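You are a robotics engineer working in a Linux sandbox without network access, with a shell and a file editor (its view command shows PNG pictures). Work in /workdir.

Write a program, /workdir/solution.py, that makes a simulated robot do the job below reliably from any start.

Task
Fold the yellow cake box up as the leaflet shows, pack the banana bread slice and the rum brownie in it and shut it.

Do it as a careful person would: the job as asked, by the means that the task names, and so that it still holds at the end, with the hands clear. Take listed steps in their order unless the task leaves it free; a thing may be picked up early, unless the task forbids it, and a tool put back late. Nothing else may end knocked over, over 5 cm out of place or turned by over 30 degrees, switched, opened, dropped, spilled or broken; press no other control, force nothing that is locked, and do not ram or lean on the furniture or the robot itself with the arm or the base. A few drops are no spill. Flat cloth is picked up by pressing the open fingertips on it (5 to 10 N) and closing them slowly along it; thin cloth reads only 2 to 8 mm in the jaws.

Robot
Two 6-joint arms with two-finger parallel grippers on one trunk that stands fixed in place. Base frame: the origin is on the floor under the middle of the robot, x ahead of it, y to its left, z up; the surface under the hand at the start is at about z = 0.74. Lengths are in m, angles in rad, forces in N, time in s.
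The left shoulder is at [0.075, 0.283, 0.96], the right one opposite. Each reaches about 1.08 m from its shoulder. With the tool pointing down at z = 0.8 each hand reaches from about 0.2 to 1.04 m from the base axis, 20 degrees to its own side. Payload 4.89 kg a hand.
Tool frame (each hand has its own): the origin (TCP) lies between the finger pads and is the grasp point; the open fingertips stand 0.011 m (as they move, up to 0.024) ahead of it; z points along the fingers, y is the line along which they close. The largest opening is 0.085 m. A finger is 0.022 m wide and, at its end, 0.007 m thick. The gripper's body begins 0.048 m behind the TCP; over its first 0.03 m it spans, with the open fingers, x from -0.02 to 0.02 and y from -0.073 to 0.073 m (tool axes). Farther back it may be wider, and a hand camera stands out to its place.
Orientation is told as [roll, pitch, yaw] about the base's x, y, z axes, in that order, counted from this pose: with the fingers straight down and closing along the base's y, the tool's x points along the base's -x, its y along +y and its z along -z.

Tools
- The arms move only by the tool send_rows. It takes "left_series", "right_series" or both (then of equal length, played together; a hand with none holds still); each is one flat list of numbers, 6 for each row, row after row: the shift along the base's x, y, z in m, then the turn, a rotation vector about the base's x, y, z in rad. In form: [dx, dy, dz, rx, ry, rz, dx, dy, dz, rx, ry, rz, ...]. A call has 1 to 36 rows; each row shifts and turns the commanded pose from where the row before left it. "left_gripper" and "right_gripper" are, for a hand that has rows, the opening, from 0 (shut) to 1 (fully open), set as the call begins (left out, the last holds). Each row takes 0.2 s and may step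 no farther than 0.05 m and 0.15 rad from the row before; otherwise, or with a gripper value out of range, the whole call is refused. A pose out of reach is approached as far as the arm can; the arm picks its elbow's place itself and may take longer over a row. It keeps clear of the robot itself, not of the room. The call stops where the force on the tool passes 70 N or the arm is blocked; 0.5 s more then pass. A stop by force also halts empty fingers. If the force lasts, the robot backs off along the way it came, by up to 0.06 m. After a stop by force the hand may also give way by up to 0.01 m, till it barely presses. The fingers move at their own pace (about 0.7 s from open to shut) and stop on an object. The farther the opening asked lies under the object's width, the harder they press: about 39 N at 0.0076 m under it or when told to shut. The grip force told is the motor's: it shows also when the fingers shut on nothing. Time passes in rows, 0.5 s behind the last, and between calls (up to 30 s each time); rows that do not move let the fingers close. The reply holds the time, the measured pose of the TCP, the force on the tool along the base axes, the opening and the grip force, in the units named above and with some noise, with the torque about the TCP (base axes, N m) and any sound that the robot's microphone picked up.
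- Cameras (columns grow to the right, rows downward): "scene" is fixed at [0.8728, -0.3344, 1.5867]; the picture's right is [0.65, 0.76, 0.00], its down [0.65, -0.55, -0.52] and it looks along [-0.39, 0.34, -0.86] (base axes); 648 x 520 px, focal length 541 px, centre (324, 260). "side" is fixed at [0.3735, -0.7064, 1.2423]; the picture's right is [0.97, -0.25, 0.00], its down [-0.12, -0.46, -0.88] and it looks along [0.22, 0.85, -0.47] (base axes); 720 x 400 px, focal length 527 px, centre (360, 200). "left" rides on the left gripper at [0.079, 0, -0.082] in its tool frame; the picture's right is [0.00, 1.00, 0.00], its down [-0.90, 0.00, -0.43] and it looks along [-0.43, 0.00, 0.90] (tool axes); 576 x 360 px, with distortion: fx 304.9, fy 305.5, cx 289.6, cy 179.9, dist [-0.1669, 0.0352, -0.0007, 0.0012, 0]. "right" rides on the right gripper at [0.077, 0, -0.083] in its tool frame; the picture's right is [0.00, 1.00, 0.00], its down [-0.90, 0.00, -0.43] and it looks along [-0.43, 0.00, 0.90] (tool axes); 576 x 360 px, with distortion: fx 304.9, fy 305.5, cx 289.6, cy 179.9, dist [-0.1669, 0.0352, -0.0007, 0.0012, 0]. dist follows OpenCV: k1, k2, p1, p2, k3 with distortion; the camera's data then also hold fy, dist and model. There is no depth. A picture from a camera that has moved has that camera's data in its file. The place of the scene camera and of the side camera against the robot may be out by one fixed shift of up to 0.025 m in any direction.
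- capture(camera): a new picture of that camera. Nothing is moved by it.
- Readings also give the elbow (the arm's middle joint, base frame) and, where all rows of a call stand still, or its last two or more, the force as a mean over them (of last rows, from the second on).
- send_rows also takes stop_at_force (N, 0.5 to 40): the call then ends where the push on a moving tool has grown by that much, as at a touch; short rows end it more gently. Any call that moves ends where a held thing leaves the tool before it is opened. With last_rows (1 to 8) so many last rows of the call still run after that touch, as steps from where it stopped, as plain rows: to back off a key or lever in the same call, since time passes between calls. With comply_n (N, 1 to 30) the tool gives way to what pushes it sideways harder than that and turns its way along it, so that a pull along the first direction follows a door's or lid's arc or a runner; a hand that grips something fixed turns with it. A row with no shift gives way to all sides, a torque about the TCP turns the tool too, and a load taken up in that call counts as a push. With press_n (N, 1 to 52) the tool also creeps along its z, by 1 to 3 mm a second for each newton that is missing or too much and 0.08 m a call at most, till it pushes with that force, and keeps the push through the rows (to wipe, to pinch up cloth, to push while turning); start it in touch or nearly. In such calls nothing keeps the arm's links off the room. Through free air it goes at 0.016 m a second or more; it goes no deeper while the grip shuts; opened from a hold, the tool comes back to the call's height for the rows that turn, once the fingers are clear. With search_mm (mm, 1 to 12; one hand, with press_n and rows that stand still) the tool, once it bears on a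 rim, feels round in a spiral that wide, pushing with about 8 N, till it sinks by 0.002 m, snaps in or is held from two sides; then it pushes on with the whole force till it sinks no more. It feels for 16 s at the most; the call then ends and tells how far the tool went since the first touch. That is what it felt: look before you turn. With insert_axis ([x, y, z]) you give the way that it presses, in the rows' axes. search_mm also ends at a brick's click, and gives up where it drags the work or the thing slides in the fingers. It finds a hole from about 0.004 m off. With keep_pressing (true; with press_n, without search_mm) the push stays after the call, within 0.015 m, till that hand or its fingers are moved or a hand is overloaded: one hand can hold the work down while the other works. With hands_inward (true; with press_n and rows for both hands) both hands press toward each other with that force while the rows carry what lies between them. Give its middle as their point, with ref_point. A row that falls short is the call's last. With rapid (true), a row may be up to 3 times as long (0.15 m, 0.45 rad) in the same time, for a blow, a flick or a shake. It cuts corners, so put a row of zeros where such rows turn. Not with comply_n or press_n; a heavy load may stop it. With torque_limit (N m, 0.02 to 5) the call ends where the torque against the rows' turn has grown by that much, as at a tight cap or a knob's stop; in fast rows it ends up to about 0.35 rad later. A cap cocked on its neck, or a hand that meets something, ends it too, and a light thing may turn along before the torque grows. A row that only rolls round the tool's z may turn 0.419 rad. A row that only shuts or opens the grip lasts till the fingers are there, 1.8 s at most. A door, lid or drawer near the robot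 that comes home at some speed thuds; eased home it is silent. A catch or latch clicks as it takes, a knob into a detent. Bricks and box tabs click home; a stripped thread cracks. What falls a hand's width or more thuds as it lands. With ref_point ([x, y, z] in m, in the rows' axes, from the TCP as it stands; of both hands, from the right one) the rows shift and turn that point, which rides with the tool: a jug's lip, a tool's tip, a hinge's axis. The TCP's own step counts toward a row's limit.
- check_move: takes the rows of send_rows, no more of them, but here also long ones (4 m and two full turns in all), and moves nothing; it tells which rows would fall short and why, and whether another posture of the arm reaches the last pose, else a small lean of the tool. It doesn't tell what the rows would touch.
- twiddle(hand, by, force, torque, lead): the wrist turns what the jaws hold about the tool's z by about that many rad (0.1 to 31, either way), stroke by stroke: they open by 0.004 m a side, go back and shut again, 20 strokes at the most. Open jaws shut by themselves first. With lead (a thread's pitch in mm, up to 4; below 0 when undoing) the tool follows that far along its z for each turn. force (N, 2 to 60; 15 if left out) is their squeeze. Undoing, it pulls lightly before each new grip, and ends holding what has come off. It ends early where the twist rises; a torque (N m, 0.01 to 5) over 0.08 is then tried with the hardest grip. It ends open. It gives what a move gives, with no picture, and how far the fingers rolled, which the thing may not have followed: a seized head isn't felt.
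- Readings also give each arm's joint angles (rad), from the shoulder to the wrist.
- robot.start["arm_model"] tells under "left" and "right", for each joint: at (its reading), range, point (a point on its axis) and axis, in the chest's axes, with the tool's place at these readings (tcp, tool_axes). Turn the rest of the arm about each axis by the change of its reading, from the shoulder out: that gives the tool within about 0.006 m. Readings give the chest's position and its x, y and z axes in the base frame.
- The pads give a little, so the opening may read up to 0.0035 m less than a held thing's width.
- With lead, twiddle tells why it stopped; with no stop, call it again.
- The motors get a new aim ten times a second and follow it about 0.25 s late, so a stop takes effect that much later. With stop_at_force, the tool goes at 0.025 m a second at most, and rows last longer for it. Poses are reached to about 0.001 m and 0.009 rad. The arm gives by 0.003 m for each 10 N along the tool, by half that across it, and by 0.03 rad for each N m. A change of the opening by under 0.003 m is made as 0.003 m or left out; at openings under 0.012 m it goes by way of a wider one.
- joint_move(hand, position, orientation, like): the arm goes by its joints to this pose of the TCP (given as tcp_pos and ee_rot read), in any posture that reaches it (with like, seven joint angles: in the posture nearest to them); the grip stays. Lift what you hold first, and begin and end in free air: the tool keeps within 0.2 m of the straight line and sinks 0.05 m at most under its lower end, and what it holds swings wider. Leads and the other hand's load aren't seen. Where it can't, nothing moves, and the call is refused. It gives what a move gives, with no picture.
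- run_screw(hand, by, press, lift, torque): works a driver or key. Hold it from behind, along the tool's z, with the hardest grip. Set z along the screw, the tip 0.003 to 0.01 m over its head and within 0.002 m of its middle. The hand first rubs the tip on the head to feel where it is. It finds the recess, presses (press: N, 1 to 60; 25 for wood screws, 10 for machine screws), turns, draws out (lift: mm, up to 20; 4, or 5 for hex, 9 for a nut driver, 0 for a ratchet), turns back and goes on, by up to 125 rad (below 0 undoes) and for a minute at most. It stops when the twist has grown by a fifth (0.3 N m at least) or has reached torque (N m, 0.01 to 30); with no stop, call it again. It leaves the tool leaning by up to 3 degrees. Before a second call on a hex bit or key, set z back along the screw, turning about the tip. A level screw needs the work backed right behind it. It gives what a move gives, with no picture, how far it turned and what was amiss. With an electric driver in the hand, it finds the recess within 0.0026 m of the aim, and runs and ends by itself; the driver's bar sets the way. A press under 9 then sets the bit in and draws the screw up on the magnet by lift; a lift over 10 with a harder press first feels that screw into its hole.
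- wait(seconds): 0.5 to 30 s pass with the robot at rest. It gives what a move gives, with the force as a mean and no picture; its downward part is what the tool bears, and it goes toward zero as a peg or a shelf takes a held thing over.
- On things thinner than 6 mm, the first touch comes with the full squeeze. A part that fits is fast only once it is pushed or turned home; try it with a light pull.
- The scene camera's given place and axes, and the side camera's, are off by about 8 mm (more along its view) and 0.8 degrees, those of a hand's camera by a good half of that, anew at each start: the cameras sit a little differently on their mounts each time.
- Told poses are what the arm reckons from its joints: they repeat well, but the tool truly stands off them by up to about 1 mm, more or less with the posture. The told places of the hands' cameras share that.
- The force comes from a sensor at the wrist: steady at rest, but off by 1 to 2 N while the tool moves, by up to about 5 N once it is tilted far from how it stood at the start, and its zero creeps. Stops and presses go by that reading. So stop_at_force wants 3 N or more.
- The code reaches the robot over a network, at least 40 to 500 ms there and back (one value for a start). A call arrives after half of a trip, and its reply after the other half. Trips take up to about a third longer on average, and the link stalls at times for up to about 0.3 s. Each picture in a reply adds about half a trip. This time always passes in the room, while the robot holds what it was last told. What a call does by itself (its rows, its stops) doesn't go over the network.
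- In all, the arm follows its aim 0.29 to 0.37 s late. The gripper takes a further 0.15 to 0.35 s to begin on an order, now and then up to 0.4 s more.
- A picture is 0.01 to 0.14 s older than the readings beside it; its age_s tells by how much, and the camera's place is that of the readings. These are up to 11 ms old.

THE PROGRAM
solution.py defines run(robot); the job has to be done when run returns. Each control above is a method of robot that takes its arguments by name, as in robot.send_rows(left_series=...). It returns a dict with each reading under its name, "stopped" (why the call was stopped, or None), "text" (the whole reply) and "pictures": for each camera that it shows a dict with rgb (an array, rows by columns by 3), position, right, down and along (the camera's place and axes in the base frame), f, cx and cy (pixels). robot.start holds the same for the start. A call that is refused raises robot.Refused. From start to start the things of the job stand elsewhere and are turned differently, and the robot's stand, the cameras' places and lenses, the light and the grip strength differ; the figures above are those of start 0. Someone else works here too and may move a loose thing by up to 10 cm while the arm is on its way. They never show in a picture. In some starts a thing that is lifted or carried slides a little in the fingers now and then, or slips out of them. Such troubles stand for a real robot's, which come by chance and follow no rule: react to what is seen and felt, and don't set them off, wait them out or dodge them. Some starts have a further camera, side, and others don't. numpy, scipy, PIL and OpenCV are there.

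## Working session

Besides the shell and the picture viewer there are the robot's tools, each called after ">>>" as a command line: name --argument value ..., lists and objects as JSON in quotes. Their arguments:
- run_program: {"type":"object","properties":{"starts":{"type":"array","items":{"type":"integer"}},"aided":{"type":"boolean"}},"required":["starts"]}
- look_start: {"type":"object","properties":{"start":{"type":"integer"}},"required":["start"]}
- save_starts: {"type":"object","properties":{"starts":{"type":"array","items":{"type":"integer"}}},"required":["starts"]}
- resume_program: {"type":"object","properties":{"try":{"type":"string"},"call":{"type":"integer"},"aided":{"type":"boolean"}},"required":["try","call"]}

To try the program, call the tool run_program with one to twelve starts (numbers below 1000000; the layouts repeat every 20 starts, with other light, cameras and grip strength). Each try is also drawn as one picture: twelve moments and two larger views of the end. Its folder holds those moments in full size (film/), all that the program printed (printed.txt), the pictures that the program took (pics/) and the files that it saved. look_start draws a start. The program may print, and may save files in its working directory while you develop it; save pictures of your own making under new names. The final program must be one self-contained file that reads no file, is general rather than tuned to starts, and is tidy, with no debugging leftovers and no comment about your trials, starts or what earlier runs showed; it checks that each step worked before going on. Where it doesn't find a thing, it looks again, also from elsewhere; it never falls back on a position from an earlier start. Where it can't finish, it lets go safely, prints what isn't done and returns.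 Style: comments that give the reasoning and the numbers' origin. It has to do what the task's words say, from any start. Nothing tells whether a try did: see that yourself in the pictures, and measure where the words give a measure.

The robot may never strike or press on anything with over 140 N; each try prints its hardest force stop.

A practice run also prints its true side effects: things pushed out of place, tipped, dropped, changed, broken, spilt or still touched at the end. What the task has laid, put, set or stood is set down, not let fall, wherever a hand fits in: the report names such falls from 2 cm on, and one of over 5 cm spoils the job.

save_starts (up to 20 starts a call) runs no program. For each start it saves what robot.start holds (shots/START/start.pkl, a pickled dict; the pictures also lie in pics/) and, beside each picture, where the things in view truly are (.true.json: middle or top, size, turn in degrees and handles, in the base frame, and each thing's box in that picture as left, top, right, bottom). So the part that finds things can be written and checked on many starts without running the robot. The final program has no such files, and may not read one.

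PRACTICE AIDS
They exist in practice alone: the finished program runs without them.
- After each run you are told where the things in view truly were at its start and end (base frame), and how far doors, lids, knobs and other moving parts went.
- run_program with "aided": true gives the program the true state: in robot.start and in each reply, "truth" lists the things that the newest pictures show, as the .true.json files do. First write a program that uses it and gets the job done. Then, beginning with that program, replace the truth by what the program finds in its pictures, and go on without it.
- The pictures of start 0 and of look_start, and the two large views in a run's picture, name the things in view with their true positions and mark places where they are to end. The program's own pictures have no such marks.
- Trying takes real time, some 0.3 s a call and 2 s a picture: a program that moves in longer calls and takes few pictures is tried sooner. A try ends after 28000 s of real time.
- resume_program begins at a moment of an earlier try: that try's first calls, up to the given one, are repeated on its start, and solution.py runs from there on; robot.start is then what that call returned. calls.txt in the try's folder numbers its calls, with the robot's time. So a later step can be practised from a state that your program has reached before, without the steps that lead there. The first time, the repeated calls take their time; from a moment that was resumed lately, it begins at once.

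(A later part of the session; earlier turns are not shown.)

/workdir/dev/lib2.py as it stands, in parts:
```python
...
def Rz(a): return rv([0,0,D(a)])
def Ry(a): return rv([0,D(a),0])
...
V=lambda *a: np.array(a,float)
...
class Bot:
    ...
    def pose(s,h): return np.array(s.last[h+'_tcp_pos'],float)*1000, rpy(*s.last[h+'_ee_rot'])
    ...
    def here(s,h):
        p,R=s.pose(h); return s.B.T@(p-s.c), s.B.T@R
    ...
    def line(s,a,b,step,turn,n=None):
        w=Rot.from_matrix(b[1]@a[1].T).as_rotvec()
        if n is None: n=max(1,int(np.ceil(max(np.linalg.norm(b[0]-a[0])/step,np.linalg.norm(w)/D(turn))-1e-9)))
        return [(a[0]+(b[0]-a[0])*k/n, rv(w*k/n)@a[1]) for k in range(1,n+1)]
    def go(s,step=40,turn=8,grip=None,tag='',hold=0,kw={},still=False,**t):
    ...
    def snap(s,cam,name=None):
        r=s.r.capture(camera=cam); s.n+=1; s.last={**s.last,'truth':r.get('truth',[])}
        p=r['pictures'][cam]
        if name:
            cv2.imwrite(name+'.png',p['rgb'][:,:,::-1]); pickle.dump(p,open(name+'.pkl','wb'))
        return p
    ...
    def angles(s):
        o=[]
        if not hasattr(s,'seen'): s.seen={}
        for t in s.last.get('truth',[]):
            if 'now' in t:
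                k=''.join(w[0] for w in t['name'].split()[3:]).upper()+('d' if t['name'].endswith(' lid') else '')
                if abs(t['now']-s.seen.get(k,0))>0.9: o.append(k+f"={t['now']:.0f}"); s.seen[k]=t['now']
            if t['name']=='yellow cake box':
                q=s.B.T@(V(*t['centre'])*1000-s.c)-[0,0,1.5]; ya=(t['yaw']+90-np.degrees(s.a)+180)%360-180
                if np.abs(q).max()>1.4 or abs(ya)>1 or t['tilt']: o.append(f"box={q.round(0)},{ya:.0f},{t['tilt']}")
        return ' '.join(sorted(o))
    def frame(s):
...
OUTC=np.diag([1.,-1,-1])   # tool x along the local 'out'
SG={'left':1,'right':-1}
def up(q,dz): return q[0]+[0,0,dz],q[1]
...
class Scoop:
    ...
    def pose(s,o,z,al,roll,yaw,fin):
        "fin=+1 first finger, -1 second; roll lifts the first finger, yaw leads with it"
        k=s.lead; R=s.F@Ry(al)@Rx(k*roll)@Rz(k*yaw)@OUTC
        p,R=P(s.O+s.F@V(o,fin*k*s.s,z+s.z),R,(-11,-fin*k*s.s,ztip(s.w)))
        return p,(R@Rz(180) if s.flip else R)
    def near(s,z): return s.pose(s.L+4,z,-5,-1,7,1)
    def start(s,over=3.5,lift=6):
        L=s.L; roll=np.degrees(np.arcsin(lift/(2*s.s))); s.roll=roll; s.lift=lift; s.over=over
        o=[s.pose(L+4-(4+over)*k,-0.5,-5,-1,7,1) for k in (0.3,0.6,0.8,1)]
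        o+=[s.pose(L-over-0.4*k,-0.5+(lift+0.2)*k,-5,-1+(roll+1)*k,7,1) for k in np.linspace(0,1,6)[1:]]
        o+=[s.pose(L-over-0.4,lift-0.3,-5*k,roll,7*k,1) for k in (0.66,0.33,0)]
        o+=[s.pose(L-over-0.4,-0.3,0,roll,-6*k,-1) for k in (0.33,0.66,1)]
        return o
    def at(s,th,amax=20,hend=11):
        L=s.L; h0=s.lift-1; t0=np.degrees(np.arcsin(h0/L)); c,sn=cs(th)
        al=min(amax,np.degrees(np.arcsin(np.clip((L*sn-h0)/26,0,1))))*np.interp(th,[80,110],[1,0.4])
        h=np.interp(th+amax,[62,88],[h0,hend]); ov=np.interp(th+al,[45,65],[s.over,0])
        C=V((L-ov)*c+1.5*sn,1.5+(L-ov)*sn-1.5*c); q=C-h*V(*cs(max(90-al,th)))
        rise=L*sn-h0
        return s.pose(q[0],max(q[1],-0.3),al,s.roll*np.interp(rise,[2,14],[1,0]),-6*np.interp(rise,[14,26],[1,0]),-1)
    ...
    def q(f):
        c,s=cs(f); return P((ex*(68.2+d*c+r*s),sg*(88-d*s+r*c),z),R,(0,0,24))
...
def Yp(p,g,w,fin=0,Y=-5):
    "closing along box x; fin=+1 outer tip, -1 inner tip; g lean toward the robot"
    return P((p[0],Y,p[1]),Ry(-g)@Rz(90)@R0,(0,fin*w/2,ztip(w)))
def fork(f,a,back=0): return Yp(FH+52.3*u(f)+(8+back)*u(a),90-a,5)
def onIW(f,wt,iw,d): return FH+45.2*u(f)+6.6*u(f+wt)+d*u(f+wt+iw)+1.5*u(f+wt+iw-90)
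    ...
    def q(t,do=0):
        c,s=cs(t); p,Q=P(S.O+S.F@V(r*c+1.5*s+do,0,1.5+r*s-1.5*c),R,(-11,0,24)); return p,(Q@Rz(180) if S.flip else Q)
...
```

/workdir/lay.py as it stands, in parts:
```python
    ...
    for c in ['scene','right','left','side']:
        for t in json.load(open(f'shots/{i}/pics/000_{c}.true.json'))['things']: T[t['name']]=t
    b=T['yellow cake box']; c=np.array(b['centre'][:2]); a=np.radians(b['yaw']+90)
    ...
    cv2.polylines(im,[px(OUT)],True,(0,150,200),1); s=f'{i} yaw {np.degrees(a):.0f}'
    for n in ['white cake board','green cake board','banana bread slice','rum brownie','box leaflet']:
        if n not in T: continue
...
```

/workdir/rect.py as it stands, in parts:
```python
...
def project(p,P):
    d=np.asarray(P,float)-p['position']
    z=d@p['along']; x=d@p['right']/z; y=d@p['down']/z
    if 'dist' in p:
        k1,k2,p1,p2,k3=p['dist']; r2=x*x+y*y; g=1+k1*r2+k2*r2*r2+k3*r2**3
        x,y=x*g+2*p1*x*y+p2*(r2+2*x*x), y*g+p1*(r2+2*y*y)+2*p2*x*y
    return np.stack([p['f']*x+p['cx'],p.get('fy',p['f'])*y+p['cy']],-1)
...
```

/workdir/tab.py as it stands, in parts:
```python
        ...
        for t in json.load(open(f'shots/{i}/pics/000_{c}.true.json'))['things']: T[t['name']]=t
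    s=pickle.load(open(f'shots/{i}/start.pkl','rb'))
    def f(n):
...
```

View /workdir/v/a.png

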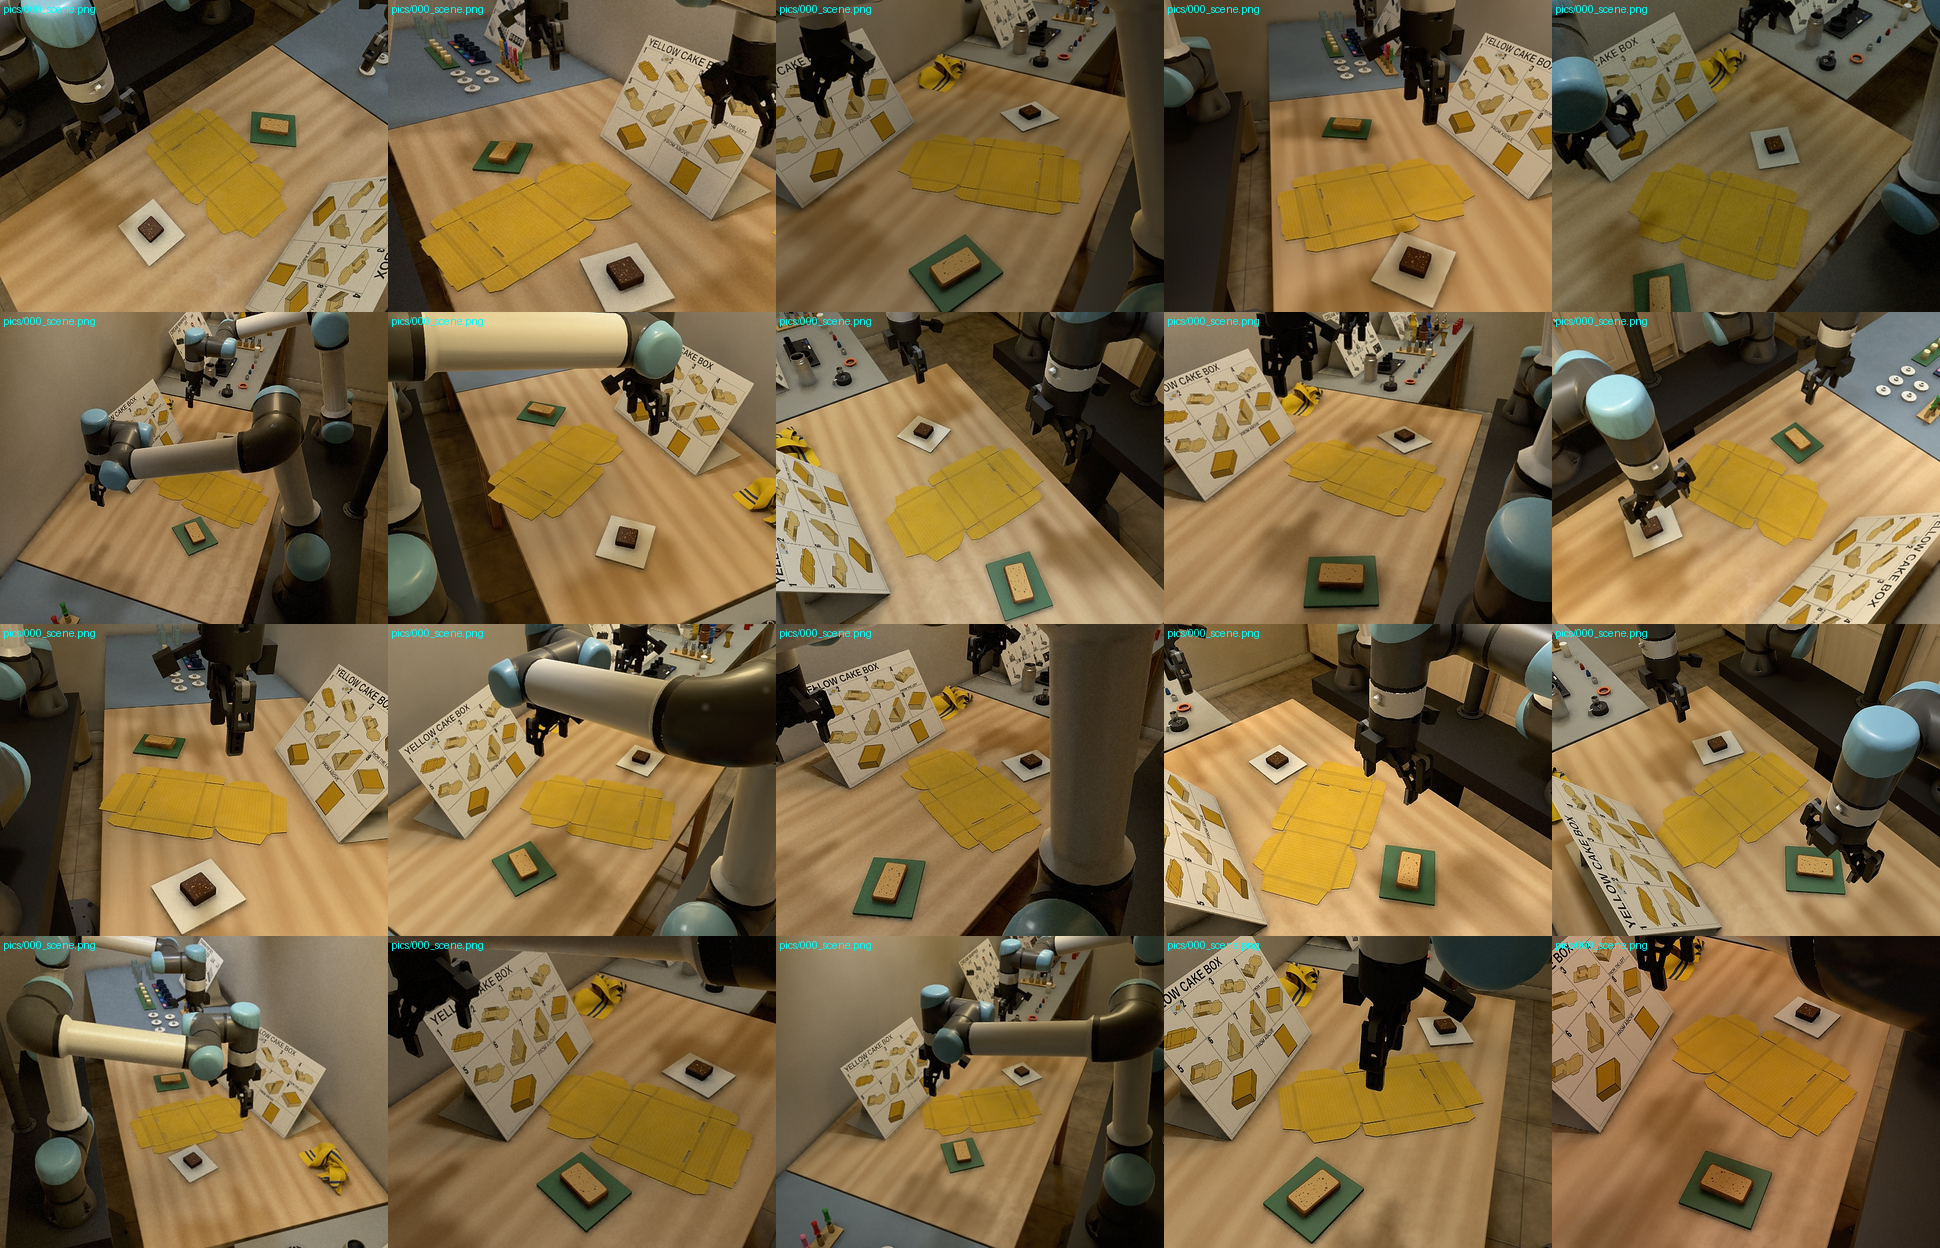

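```bash
cd /workdir; cat rect.py; cat > lay2.py <<'E'
import json,pickle,numpy as np,cv2
from rect import project
OUT=np.array([(-168,0),(-165,82),(-117,83.5),(-117,88),(-126,89),(-126,120),(-104,130.5),(-68,132),(68,132),(97,130.5),(119,120),(119,89),(122,82),(160,120),(230,120),(243,82),(250,76),(286,66),(286,0)])/1000
OUT=np.r_[OUT,OUT[::-1]*[1,-1]]
W=np.full((4*330,5*380,3),255,np.uint8); L={}
for i in range(20):
    T={}
    for c in ['scene','right','left','side']:
        for t in json.load(open(f'shots/{i}/pics/000_{c}.true.json'))['things']: T[t['name']]=t
    L[i]=T
    b=T['yellow cake box']; c=np.array(b['centre'][:2]); a=np.radians(b['yaw']+90)
    R=lambda a:np.array([[np.cos(a),-np.sin(a)],[np.sin(a),np.cos(a)]])
    s=pickle.load(open(f'shots/{i}/start.pkl','rb')); p=s['pictures']['scene']
    v,u=np.mgrid[0:330,0:380]; X=np.stack([1.05-v/380,0.5-u/380,0*u+0.74],-1).reshape(-1,3)
    uv=np.array(project(p,X)); uv=uv if uv.shape[1]==2 else uv.T
    im=cv2.remap(p['rgb'][:,:,::-1],uv[:,0].reshape(330,380).astype('f4'),uv[:,1].reshape(330,380).astype('f4'),1)
    px=lambda P:np.round(np.c_[(0.5-P[:,1])*380,(1.05-P[:,0])*380]).astype(np.int32)
    cv2.polylines(im,[px(OUT@R(a).T+c)],True,(255,0,0),1); s=f'{i:2d} box {c[0]*1000:.0f},{c[1]*1000:.0f},{np.degrees(a):.0f}'
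    for n in ['white cake board','green cake board','banana bread slice','rum brownie','box leaflet']:
        if n not in T: continue
        t=T[n]; q=np.array([(1,1),(1,-1),(-1,-1),(-1,1)])*np.array(t['size'][:2])/2
        P=(q@R(np.radians(t['yaw'])).T+t['centre'][:2])
        cv2.polylines(im,[px(P)],True,(0,0,255),1)
        s+=f" {n[:5]} {t['centre'][0]*1000:.0f},{t['centre'][1]*1000:.0f},{t['yaw']:.0f}"
    print(s); cv2.putText(im,str(i),(5,20),0,0.7,(0,255,255))
    for x in (0.3,0.4,0.5): cv2.line(im,*[tuple(q) for q in px(np.array([[x,0.02],[x,-0.02]]))],(255,255,255))
    W[(i//5)*330:(i//5+1)*330,(i%5)*380:(i%5+1)*380]=im
print(T['box leaflet'],T['banana bread slice'],T['rum brownie'],sep='\n'); print(sorted({n for T in L.values() for n in T if 'cake box' not in n}))
pickle.dump(L,open('dev/layouts.pkl','wb'))
cv2.imwrite('v/a.png',W)
E
python3 lay2.py
```

```text
import numpy as np, cv2, pickle
def project(p,P):
    d=np.asarray(P,float)-p['position']
    z=d@p['along']; x=d@p['right']/z; y=d@p['down']/z
    if 'dist' in p:
        k1,k2,p1,p2,k3=p['dist']; r2=x*x+y*y; g=1+k1*r2+k2*r2*r2+k3*r2**3
        x,y=x*g+2*p1*x*y+p2*(r2+2*x*x), y*g+p1*(r2+2*y*y)+2*p2*x*y
    return np.stack([p['f']*x+p['cx'],p.get('fy',p['f'])*y+p['cy']],-1)
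def rect(p,c,a,xr,yr,res,z):
    u=np.arange(xr[0],xr[1],res); v=np.arange(yr[1],yr[0],-res)
    U,V=np.meshgrid(u,v)
    P=np.stack([c[0]+U*np.cos(a)-V*np.sin(a),c[1]+U*np.sin(a)+V*np.cos(a),np.full(U.shape,z)],-1)
    m=project(p,P).astype(np.float32)
    return cv2.remap(p['rgb'],m[...,0]-0.5,m[...,1]-0.5,cv2.INTER_CUBIC)
if __name__=='__main__':
    res=0.00025; xr=(-0.18,0.30); yr=(-0.145,0.145)
    ims=[rect(pickle.load(open(f'runs/002_start1/blank{k}.pkl','rb')),[0.363,-0.058],np.radians(10.6),xr,yr,res,0.743) for k in range(4)]
    X=lambda x:int(round((x-xr[0])/res)); Y=lambda y:int(round((yr[1]-y)/res))
    im=ims[1].copy(); im[:,X(-0.045):]=ims[2][:,X(-0.045):]; im[:,X(0.085):]=ims[3][:,X(0.085):]; im[:,X(0.215):]=ims[0][:,X(0.215):]
    im=np.clip(im*1.4,0,255).astype(np.uint8)
    for x in np.arange(-0.18,0.3,0.02):
        for y in np.arange(-0.14,0.15,0.02): cv2.circle(im,(X(x),Y(y)),1,(0,0,255),-1)
        cv2.putText(im,f'{x*1000:.0f}',(X(x)-10,12),0,0.45,(0,0,255))
    for y in np.arange(-0.14,0.15,0.02): cv2.putText(im,f'{y*1000:.0f}',(2,Y(y)),0,0.45,(0,0,255))
    cv2.imwrite('v/a.png',im[:,:,::-1])
 0 box 490,1,-1 white 587,-260,-179 green 570,230,43 banan 570,230,39 rum b 587,-260,-175
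 1 box 363,-58,11 white 474,-294,80 green 443,198,-129 banan 443,198,-133 rum b 474,-294,84 box l 813,-50,-89
 2 box 420,-32,17 white 485,-294,60 green 386,297,-111 banan 386,297,-115 rum b 485,-294,64 box l 872,120,-91
 3 box 436,-39,4 white 518,-256,-131 green 490,304,-21 banan 490,304,-25 rum b 518,-256,-127
 4 box 399,-69,26 white 489,-308,144 green 388,195,-32 banan 388,195,-36 rum b 489,-308,148 box l 840,-109,-88
 5 box 410,37,-9 white 480,-285,-80 green 447,265,-43 banan 447,265,-47 rum b 480,-285,-76 box l 818,-71,-99
 6 box 455,-12,30 white 548,-329,-133 green 548,301,138 banan 548,301,134 rum b 548,-329,-129
 7 box 560,-7,3 white 610,-298,117 green 641,279,-104 banan 641,279,-108 rum b 610,-298,121
 8 box 412,11,-6 white 411,-217,-32 green 355,377,25 banan 355,377,21 rum b 411,-217,-28
 9 box 436,-30,18 white 401,-313,74 green 461,229,176 banan 461,229,172 rum b 401,-313,78
10 box 425,-71,-22 white 430,-374,-159 green 423,202,158 banan 423,202,154 rum b 430,-374,-155
11 box 448,-8,18 white 502,-269,-90 green 543,313,158 banan 543,313,154 rum b 502,-269,-86
12 box 463,42,-14 white 441,-196,69 green 430,373,125 banan 430,373,121 rum b 441,-196,73 box l 879,33,-87
13 box 496,-35,32 white 509,-275,-87 green 504,252,38 banan 504,252,34 rum b 509,-275,-83 box l 857,-88,-102
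14 box 466,15,3 white 429,-200,165 green 500,301,-43 banan 500,301,-47 rum b 429,-200,169
15 box 468,-77,5 white 472,-294,-71 green 511,200,177 banan 511,200,173 rum b 472,-294,-67 box l 866,-41,-74
16 box 430,12,5 white 452,-209,-11 green 487,240,-11 banan 487,240,-15 rum b 452,-209,-7 box l 815,40,-81
17 box 566,-9,35 white 537,-263,144 green 579,281,130 banan 579,281,126 rum b 537,-263,148
18 box 624,-26,32 white 579,-311,-62 green 702,317,70 banan 702,317,66 rum b 579,-311,-58
19 box 413,-134,-17 white 413,-377,-16 green 401,175,-178 banan 401,175,178 rum b 413,-377,-12 box l 819,-30,-81
{'name': 'box leaflet', 'centre': [0.819, -0.03, 0.873], 'size': [0.42, 0.193, 0.265], 'yaw': -81.0, 'tilt': 0, 'foot_top_z': [0.74, 1.005], 'box': [386, 127, 552, 263]}
{'name': 'banana bread slice', 'centre': [0.401, 0.175, 0.757], 'size': [0.09, 0.05, 0.018], 'yaw': 178.0, 'tilt': 0, 'foot_top_z': [0.748, 0.766], 'box': [267, 220, 304, 233]}
{'name': 'rum brownie', 'centre': [0.413, -0.377, 0.758], 'size': [0.052, 0.05, 0.02], 'yaw': -12.0, 'tilt': 0, 'foot_top_z': [0.748, 0.768], 'box': [360, 289, 394, 311]}
['banana bread slice', 'bar towel', 'box leaflet', 'green cake board', 'green pop stick', 'red pop stick', 'rum brownie', 'white cake board']
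```

View /workdir/v/a.png

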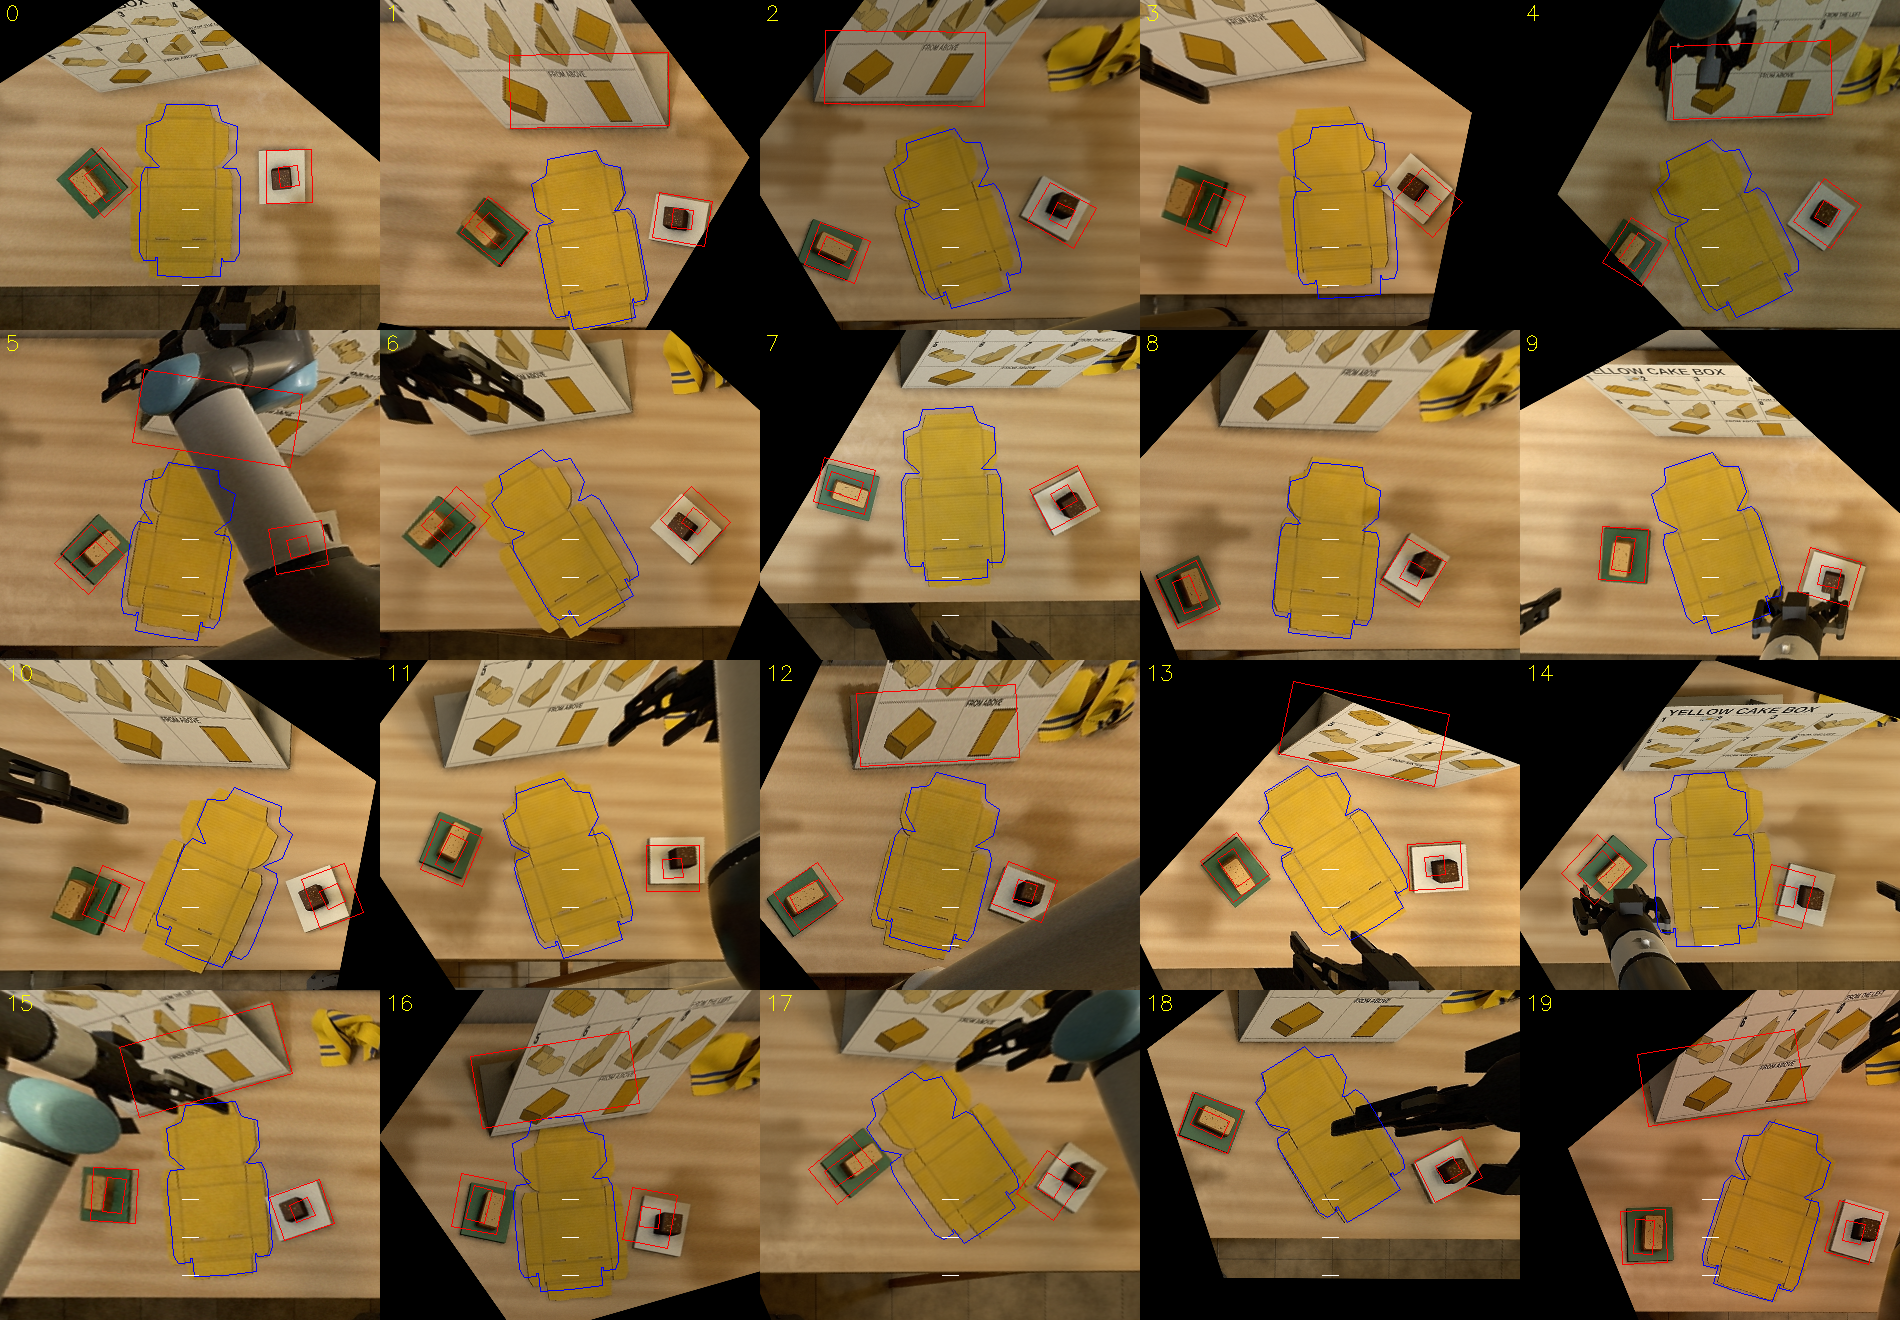

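```bash
cd /workdir; for e in 7 12 16 17 19; do echo "--- e$e"; cat dev/e$e.py; done; for r in 017 029 031; do echo "--- $r"; cut -c1-170 runs/${r}_start7/printed.txt; done
```

```text
--- e7
def run(robot):
    b=Bot(robot); b.snap('side'); b.snap('scene'); b.frame(); b.snap('side')
    S=Scoop(90,(0,86.5,0),45.5,lead=-1)
    free(b,'right'); free(b,'left')
    b.go(left=up(S.near(0),120),right=up(lean_pose((0,-15,3),-90,20),120),grip={'right':0,'left':50})
    hold(b,'right',0,-15,20)
    t=scoop(b,'left',S)
    A=lambda:print('   set',b.tr('yellow cake box left side')['now'])
    b.go(left=S.arc(t,130),hold=1,tag='arc')
    back=lambda:(b.go(left=S.arc(55,130)[::-2]+[S.at(55)],hold=2),A())
    fw=lambda:b.go(left=S.arc(55,130)[::-2][::-1],hold=1,tag='fw')
    back()
    for w in (30,30):
        fw(); robot.wait(seconds=w); back()
    for k in range(4):
        fw(); back()
    b.snap('side','side')
--- e12
def run(robot):
    b=Bot(robot); b.snap('scene'); b.snap('side'); b.frame()
    free(b,'left',60)
    ear(b,'left',-1,128); ear(b,'left',1,156,10)
    free(b,'right')
    b.go(right=P((0,-150,130),Rz(-90)@OUTC,(0,0,24)),left=up(lean_pose((15,40,3),90,22),120))
    hold(b,'left',15,40,22)
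    ear(b,'right',1,156,10); ear(b,'right',-1,128)
    b.snap('side'); b.frame()
    S=Scoop(180,(-71.5,0,0),93.5,w=30)
    b.go(right=up(S.near(0),110),grip={'right':30})
    t=scoop(b,'right',S,over=3)
    for e in (30,60):
        b.go(right=S.arc(t,e),hold=2,tag=f'arc{e}'); t=e
    roll(b)
    b.snap('side','side2')
--- e16
def run(robot):
    b=Bot(robot); b.snap('side'); b.frame()
    S=Scoop(180,(-71.5,0,0),93.5,w=30); S.start()
    b.go(right=[S.at(t) for t in np.linspace(95,36,9)[1:]],hold=1)
    q=b.here('right'); b.go(right=[(q[0]+[-25,0,0],q[1]),(q[0]+[-30,0,70],q[1])])
    free(b,'left',20)
    q=lean_pose((30,12,3),90,25)
    b.go(left=up(q,10)); b.go(left=up(q,-1),step=4)
    b.go(left=up(q,-1),hold=6,tag='hold',kw=dict(press_n=25,keep_pressing=True,insert_axis=[0,0,-1]),still=True)
    b.go(right=[fork(45,45,70)],grip={'right':50})
    b.go(right=[fork(45,45)],step=15,hold=2)
    b.go(right=[fork(45,45)],grip={'right':5},hold=6,tag='shut')
    b.fa=(45,45)
    for f,a in ((30,85),(18,105),(14,115),(14,122)):
        f0,a0=b.fa; b.fa=(f,a)
        b.go(right=[fork(f0+(f-f0)*k,a0+(a-a0)*k) for k in (0.25,0.5,0.75,1)],hold=2,tag=f'f{f} a{a}')
    b.snap('side','s1')
    b.go(right=[fork(14+(42-14)*k,122+(92-122)*k) for k in np.linspace(0,1,7)[1:]],hold=2,tag='back')
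    b.go(right=[fork(42,92)],grip={'right':45},hold=4,tag='open')
    b.go(right=[fork(42,92,55)],hold=1,tag='out')
    w=45
    I=lambda f,wt,iw,g,d=34: Yp(onIW(f,wt,iw,d),g,w,-1)
    q=I(30,0,45,45)
    b.go(right=[up(q,40),q],hold=1,tag='behind')
    for f,wt,iw,g in ((45,0,50,45),(58,2,56,45),(70,4,62,43),(80,6,68,40),(88,8,72,35),(89,12,88,22),(89,25,90,8)):
        b.go(right=I(f,wt,iw,g),step=5,turn=4,hold=2,tag=f'{f},{wt},{iw}')
        if np.linalg.norm(b.force('right'))>35: break
    b.snap('side','s2')
--- e17
def run(robot):
    b=Bot(robot); b.snap('side'); b.frame()
    w=45
    I=lambda f,wt,iw,g,d=34: Yp(onIW(f,wt,iw,d),g,w,-1)
    b.cmd['right']=b.W(I(89,25,90,8))
    for f,wt,iw,g in ((89,33,90,3),(89,42,90,0),(89,50,90,0),(89,60,90,0)):
        b.go(right=I(f,wt,iw,g),step=5,turn=4,hold=2,tag=f'{f},{wt},{iw}')
        if np.linalg.norm(b.force('right'))>45: break
    b.snap('side','s1')
    for w,z in ((30,20),(20,16),(10,14),(0,14)):
        b.go(right=Yp((-73+max(w,9.6)/2,z),0,w),step=3,grip={'right':w},hold=4,tag=f'w{w}')
        if np.linalg.norm(b.force('right'))>45: break
    b.snap('side','s2')
    print(b.last['text'][-300:])
    b.go(right=Yp((-68,14),0,25),grip={'right':25},hold=4,tag='open')
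    b.go(right=Yp((-68,90),0,25),hold=2,tag='out')
    b.snap('side','s3')
--- e19
def run(robot):
    b=Bot(robot); b.snap('side'); b.frame()
    b.go(right=Yp((-66,14),0,14),step=3,grip={'right':14},hold=4,tag='w14')
    free(b,'left',75)
    q=lean_pose((-68,62,54),90,38)
    b.go(left=[up(q,30),up(q,6)],tag='above')
    b.snap('side','s1')
    b.go(left=up(q,-2),step=3,hold=2,tag='touch')
    for F in (25,38,50):
        b.go(left=up(q,-1),hold=7,tag=f'press{F}',kw=dict(press_n=F,keep_pressing=True,insert_axis=[0,0,-1]),still=True)
    b.go(right=Yp((-68.2,14),0,10),grip={'right':0},hold=4,tag='w0')
    b.snap('side','s2')
    b.go(right=Yp((-68,14),0,25),grip={'right':25},hold=4,tag='open')
    free(b,'left',60)
    b.go(right=Yp((-68,90),0,25),hold=2,tag='out')
    b.snap('side','s3')
--- 017
frame [562.8  -6.  740. ] 2.85
[5] ear l tip=(-43 61 14) e=(-0.0 -0.2 0.3) F=(-0.3 -0.7 -0.1) op=0/25 | LFE=152 LS=73 RBE=-1 RFE=-1 RS=79
[6] rel l tip=(-99 68 73) e=(0.4 -0.2 -0.6) F=(-0.3 0.0 0.1) op=0/24 | LFE=80
[8] ear l tip=(41 63 15) e=(-0.4 -0.5 0.5) F=(0.4 -0.5 0.8) op=0/25 | LBE=156
[9] rel l tip=(99 69 74) e=(-0.0 0.4 -0.1) F=(0.3 0.2 -0.2) op=0/24 | LBE=93
[14] hold l tip=(1 14 6) e=(1.1 -0.3 0.2) F=(-6.3 1.3 21.3) op=0/23 | 
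[16] ear r tip=(42 -63 14) e=(0.6 -0.2 0.1) F=(1.8 -0.0 1.0) op=0/26 | RBE=157 RS=74
[17] rel r tip=(99 -68 74) e=(-0.3 0.1 -0.4) F=(1.0 -0.3 0.2) op=0/25 | RBE=94
[19] ear r tip=(-44 -61 14) e=(-0.4 0.1 0.0) F=(0.4 0.3 0.9) op=0/26 | RFE=151 RS=76
[20] rel r tip=(-99 -69 74) e=(-0.2 -0.6 0.3) F=(0.7 -0.4 0.1) op=0/25 | RFE=79
[24] table r tip=(-182 -1 1) e=(-0.3 0.4 1.6) F=(-0.8 -2.2 7.4) op=30/1 | 
table at -0.42
[25] push r tip=(-179 -2 1) e=(-3.8 -0.0 0.8) F=(-8.8 -0.8 6.5) op=30/0 | 
[26] lift r tip=(-177 -2 4) e=(-2.7 -0.7 0.3) F=(-8.5 -2.6 5.0) op=30/1 | FW=2 IW=2 WT=2 box=[ 2. -0. -0.],0,0
[27] swap r tip=(-177 2 2) e=(-2.6 0.1 0.4) F=(-6.2 0.1 5.4) op=30/0 | box=[ 2. -0. -0.],0,0
[28] arc15 r tip=(-170 1 13) e=(-1.4 -0.1 -0.8) F=(-2.4 0.9 -1.1) op=30/0 | FW=10 IW=5 WT=5 box=[ 2. -0. -0.],0,0
[29] arc30 r tip=(-159 -0 37) e=(0.5 -0.2 0.5) F=(-0.7 0.4 -1.2) op=30/0 | FW=20 IW=9 WT=11 box=[ 2. -0. -0.],0,0
[30] arc45 r tip=(-147 0 57) e=(0.2 0.1 -0.5) F=(0.5 0.7 -2.4) op=30/0 | FW=34 box=[ 2. -0. -0.],0,0
[31] arc60 r tip=(-126 -0 69) e=(0.4 -0.3 0.4) F=(0.2 -0.9 -1.3) op=30/0 | FW=50 IW=8 WT=9 box=[ 2. -0. -0.],0,0
[32] arc80 r tip=(-98 1 79) e=(-0.7 0.4 0.2) F=(0.3 0.6 -1.0) op=30/0 | FW=72 IW=7 LFE=83 RFE=84 RS=75 WT=8 box=[ 2. -0. -0.],0,0
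[33] arc95 r tip=(-76 -0 80) e=(0.1 -0.2 -0.4) F=(-0.1 0.1 -0.5) op=30/0 | FW=88 IW=6 LFE=89 RFE=89 WT=7 box=[ 2. -0. -0.],0,0
--- 029
frame [566.3  -6.1 740. ] 3.13
[2] 89,33,90 r tip=(-60 -5 41) e=(1.2 0.3 6.0) F=(4.4 -2.5 20.1) op=46/2 | FW=91 IW=99 LBE=93 LFE=100 LS=84 RBE=94 RFE=93 RS=82 WT=10
[3] 89,42,90 r tip=(-63 -5 34) e=(0.4 0.2 3.0) F=(3.1 -1.5 10.6) op=46/3 | IW=109 LFE=91 LS=82 RFE=91 WT=14
[4] 89,50,90 r tip=(-66 -5 30) e=(0.4 0.2 3.6) F=(3.9 -1.9 13.4) op=46/3 | IW=112 RS=83 WT=18
[5] 89,60,90 r tip=(-69 -5 25) e=(1.2 0.3 3.0) F=(3.9 -1.6 12.7) op=46/2 | FW=89 IW=114 LFE=90 LS=84 RFE=90 RS=84 WT=25
[7] w30 r tip=(-58 -5 19) e=(-0.5 0.2 -1.1) F=(1.3 -0.6 5.0) op=31/1 | IW=116 WT=27
[8] w20 r tip=(-63 -5 16) e=(0.2 -0.0 -0.2) F=(4.4 -0.7 6.6) op=21/4 | FW=90 IW=123 LS=87 RS=87 WT=34
[9] w10 r tip=(-68 -5 12) e=(-0.3 0.1 -2.0) F=(5.7 -0.4 1.9) op=10/7 | IW=121 LS=88 RS=88 WT=57
[10] w0 r tip=(-69 -5 12) e=(-0.4 0.1 -1.9) F=(3.1 -0.6 0.6) op=9/31 | WT=58
t_grip_force: 30.7
right_joint angles: [0.517, 0.571, 0.0, 1.869, 2.435, 1.566, -1.107]
right_elbow: [0.2561, -0.3, 1.3179]
right joints allow a turn about the tool's z of: [4.014, -1.92]
chest position: [-0.0006, 0.0001, 0.9599]
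chest axes: [[1.0, 0.0, 0.0005], [0.0, 1.0, 0.0], [-0.0005, 0.0, 1.0]]
[12] open r tip=(-68 -5 15) e=(0.2 -0.3 0.8) F=(2.8 0.3 0.3) op=25/1 | FW=89 IW=115 WT=48
[13] out r tip=(-69 -5 89) e=(-0.8 0.3 -0.5) F=(0.4 -0.8 0.6) op=25/0 | FW=52 IW=72 LFE=80 LS=77 RFE=79 RS=79 WT=30
--- 031
frame [566.3  -6.3 740. ] 2.95
[2] w14 r tip=(-65 -5 13) e=(0.6 0.3 -1.5) F=(3.2 -0.1 4.6) op=16/5 STOP stopped in row 6 (right hand): the held thing left the tool; the commanded pose is now the measur
[4] above l tip=(-67 54 67) e=(0.7 0.2 0.5) F=(-1.9 -1.1 -0.9) op=0/24 | WT=47
[6] touch l tip=(-68 53 59) e=(0.2 -0.6 0.1) F=(-3.1 -1.7 0.5) op=0/23 | 
[7] press25 l tip=(-66 53 56) e=(1.5 -0.4 -4.3) F=(-2.9 -2.0 20.1) op=0/22 | IW=100 LS=88 RS=88 WT=72
[8] press38 l tip=(-66 53 56) e=(1.5 -0.3 -4.5) F=(-4.9 -0.7 36.3) op=0/23 | 
[9] press50 l tip=(-66 52 55) e=(1.8 -0.4 -5.0) F=(-7.8 1.1 48.2) op=0/23 | 
[10] w0 r tip=(-68 -5 13) e=(-0.0 -0.0 -1.1) F=(5.7 2.3 -2.5) op=9/26 | IW=103 WT=78
[12] open r tip=(-68 -5 14) e=(0.1 -0.4 0.5) F=(1.0 -0.4 0.4) op=25/0 | IW=87 LS=90 RS=90 WT=94 heard: click, click
[14] out r tip=(-68 -5 90) e=(0.3 -0.4 0.2) F=(0.8 -0.9 0.7) op=25/0 | FW=89 WT=92
```

```bash
cd /workdir
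cat > dev/e29.py <<'E'
def run(robot):
    b=Bot(robot); b.snap('scene'); b.frame(); c,B=b.c.copy(),b.B.copy()
    def eye(p,head,lean): return P(p,Rz(head)@Ry(lean)@OUTC,(78,0,-82))
    def base(): b.c=V(0,0,740); b.B=np.eye(3)
    def box(): b.c=c; b.B=B
    base(); park={h:eye((450,260*SG[h],400),90*SG[h],0) for h in H}
    b.go(left=park['left'],right=park['right'],hold=1,grip={'left':85,'right':85})
    b.snap('left','sv_left'); b.snap('right','sv_right')
    for h,o in (('right','left'),('left','right')):
        sg=SG[h]; base(); b.go(**{o:eye((450,-430*sg,400),-90*sg,0)}); box()
        for k,q in enumerate((eye((40,190*sg,300),90*sg,12),eye((-70,30*sg,330),180,0),eye((60,-90*sg,340),-100*sg,-5))):
            b.go(**{h:q},hold=1); b.snap(h,f'cal_{h}{k}')
            e=np.linalg.norm(b.here(h)[0]-q[0])
            if e>2: print('short',h,k,e)
        base(); b.go(**{h:eye((450,260*sg,400),180,0)}); b.go(**{h:park[h]})
    pickle.dump((c,B),open('true.pkl','wb'))
    if c[0]>400: return
    b.go(left=eye((450,430,400),90,0))
    for x,ya in ((400,0),(400,20),(430,0),(430,20),(460,0)):
        b.c=V(x,-20,740); b.B=Rz(ya)
        S=Scoop(180,(-71.5,0,0),93.5,w=30); S.start()
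        I=lambda f,wt,iw,g,d=34: Yp(onIW(f,wt,iw,d),g,45,-1)
        Q=[up(S.near(0),110),S.near(0),S.at(20),S.at(45),S.at(90),up(S.at(90),60),fork(60,60,60),fork(45,45,60),fork(45,45),fork(14,122),I(30,0,45,45),I(89,60,90,0)]
        p,R=b.pose('right'); rows=[]
        for q in Q:
            q,Qm=b.W(q); rows+=list((q-p)/1000)+list(Rot.from_matrix(Qm@R.T).as_rotvec()); p,R=q,Qm
        print(x,ya,robot.check_move(right_series=[float(v) for v in rows])['text'][:420])
E
cat dev/lib2.py dev/e29.py > solution.py
```

```text
(no output)
```

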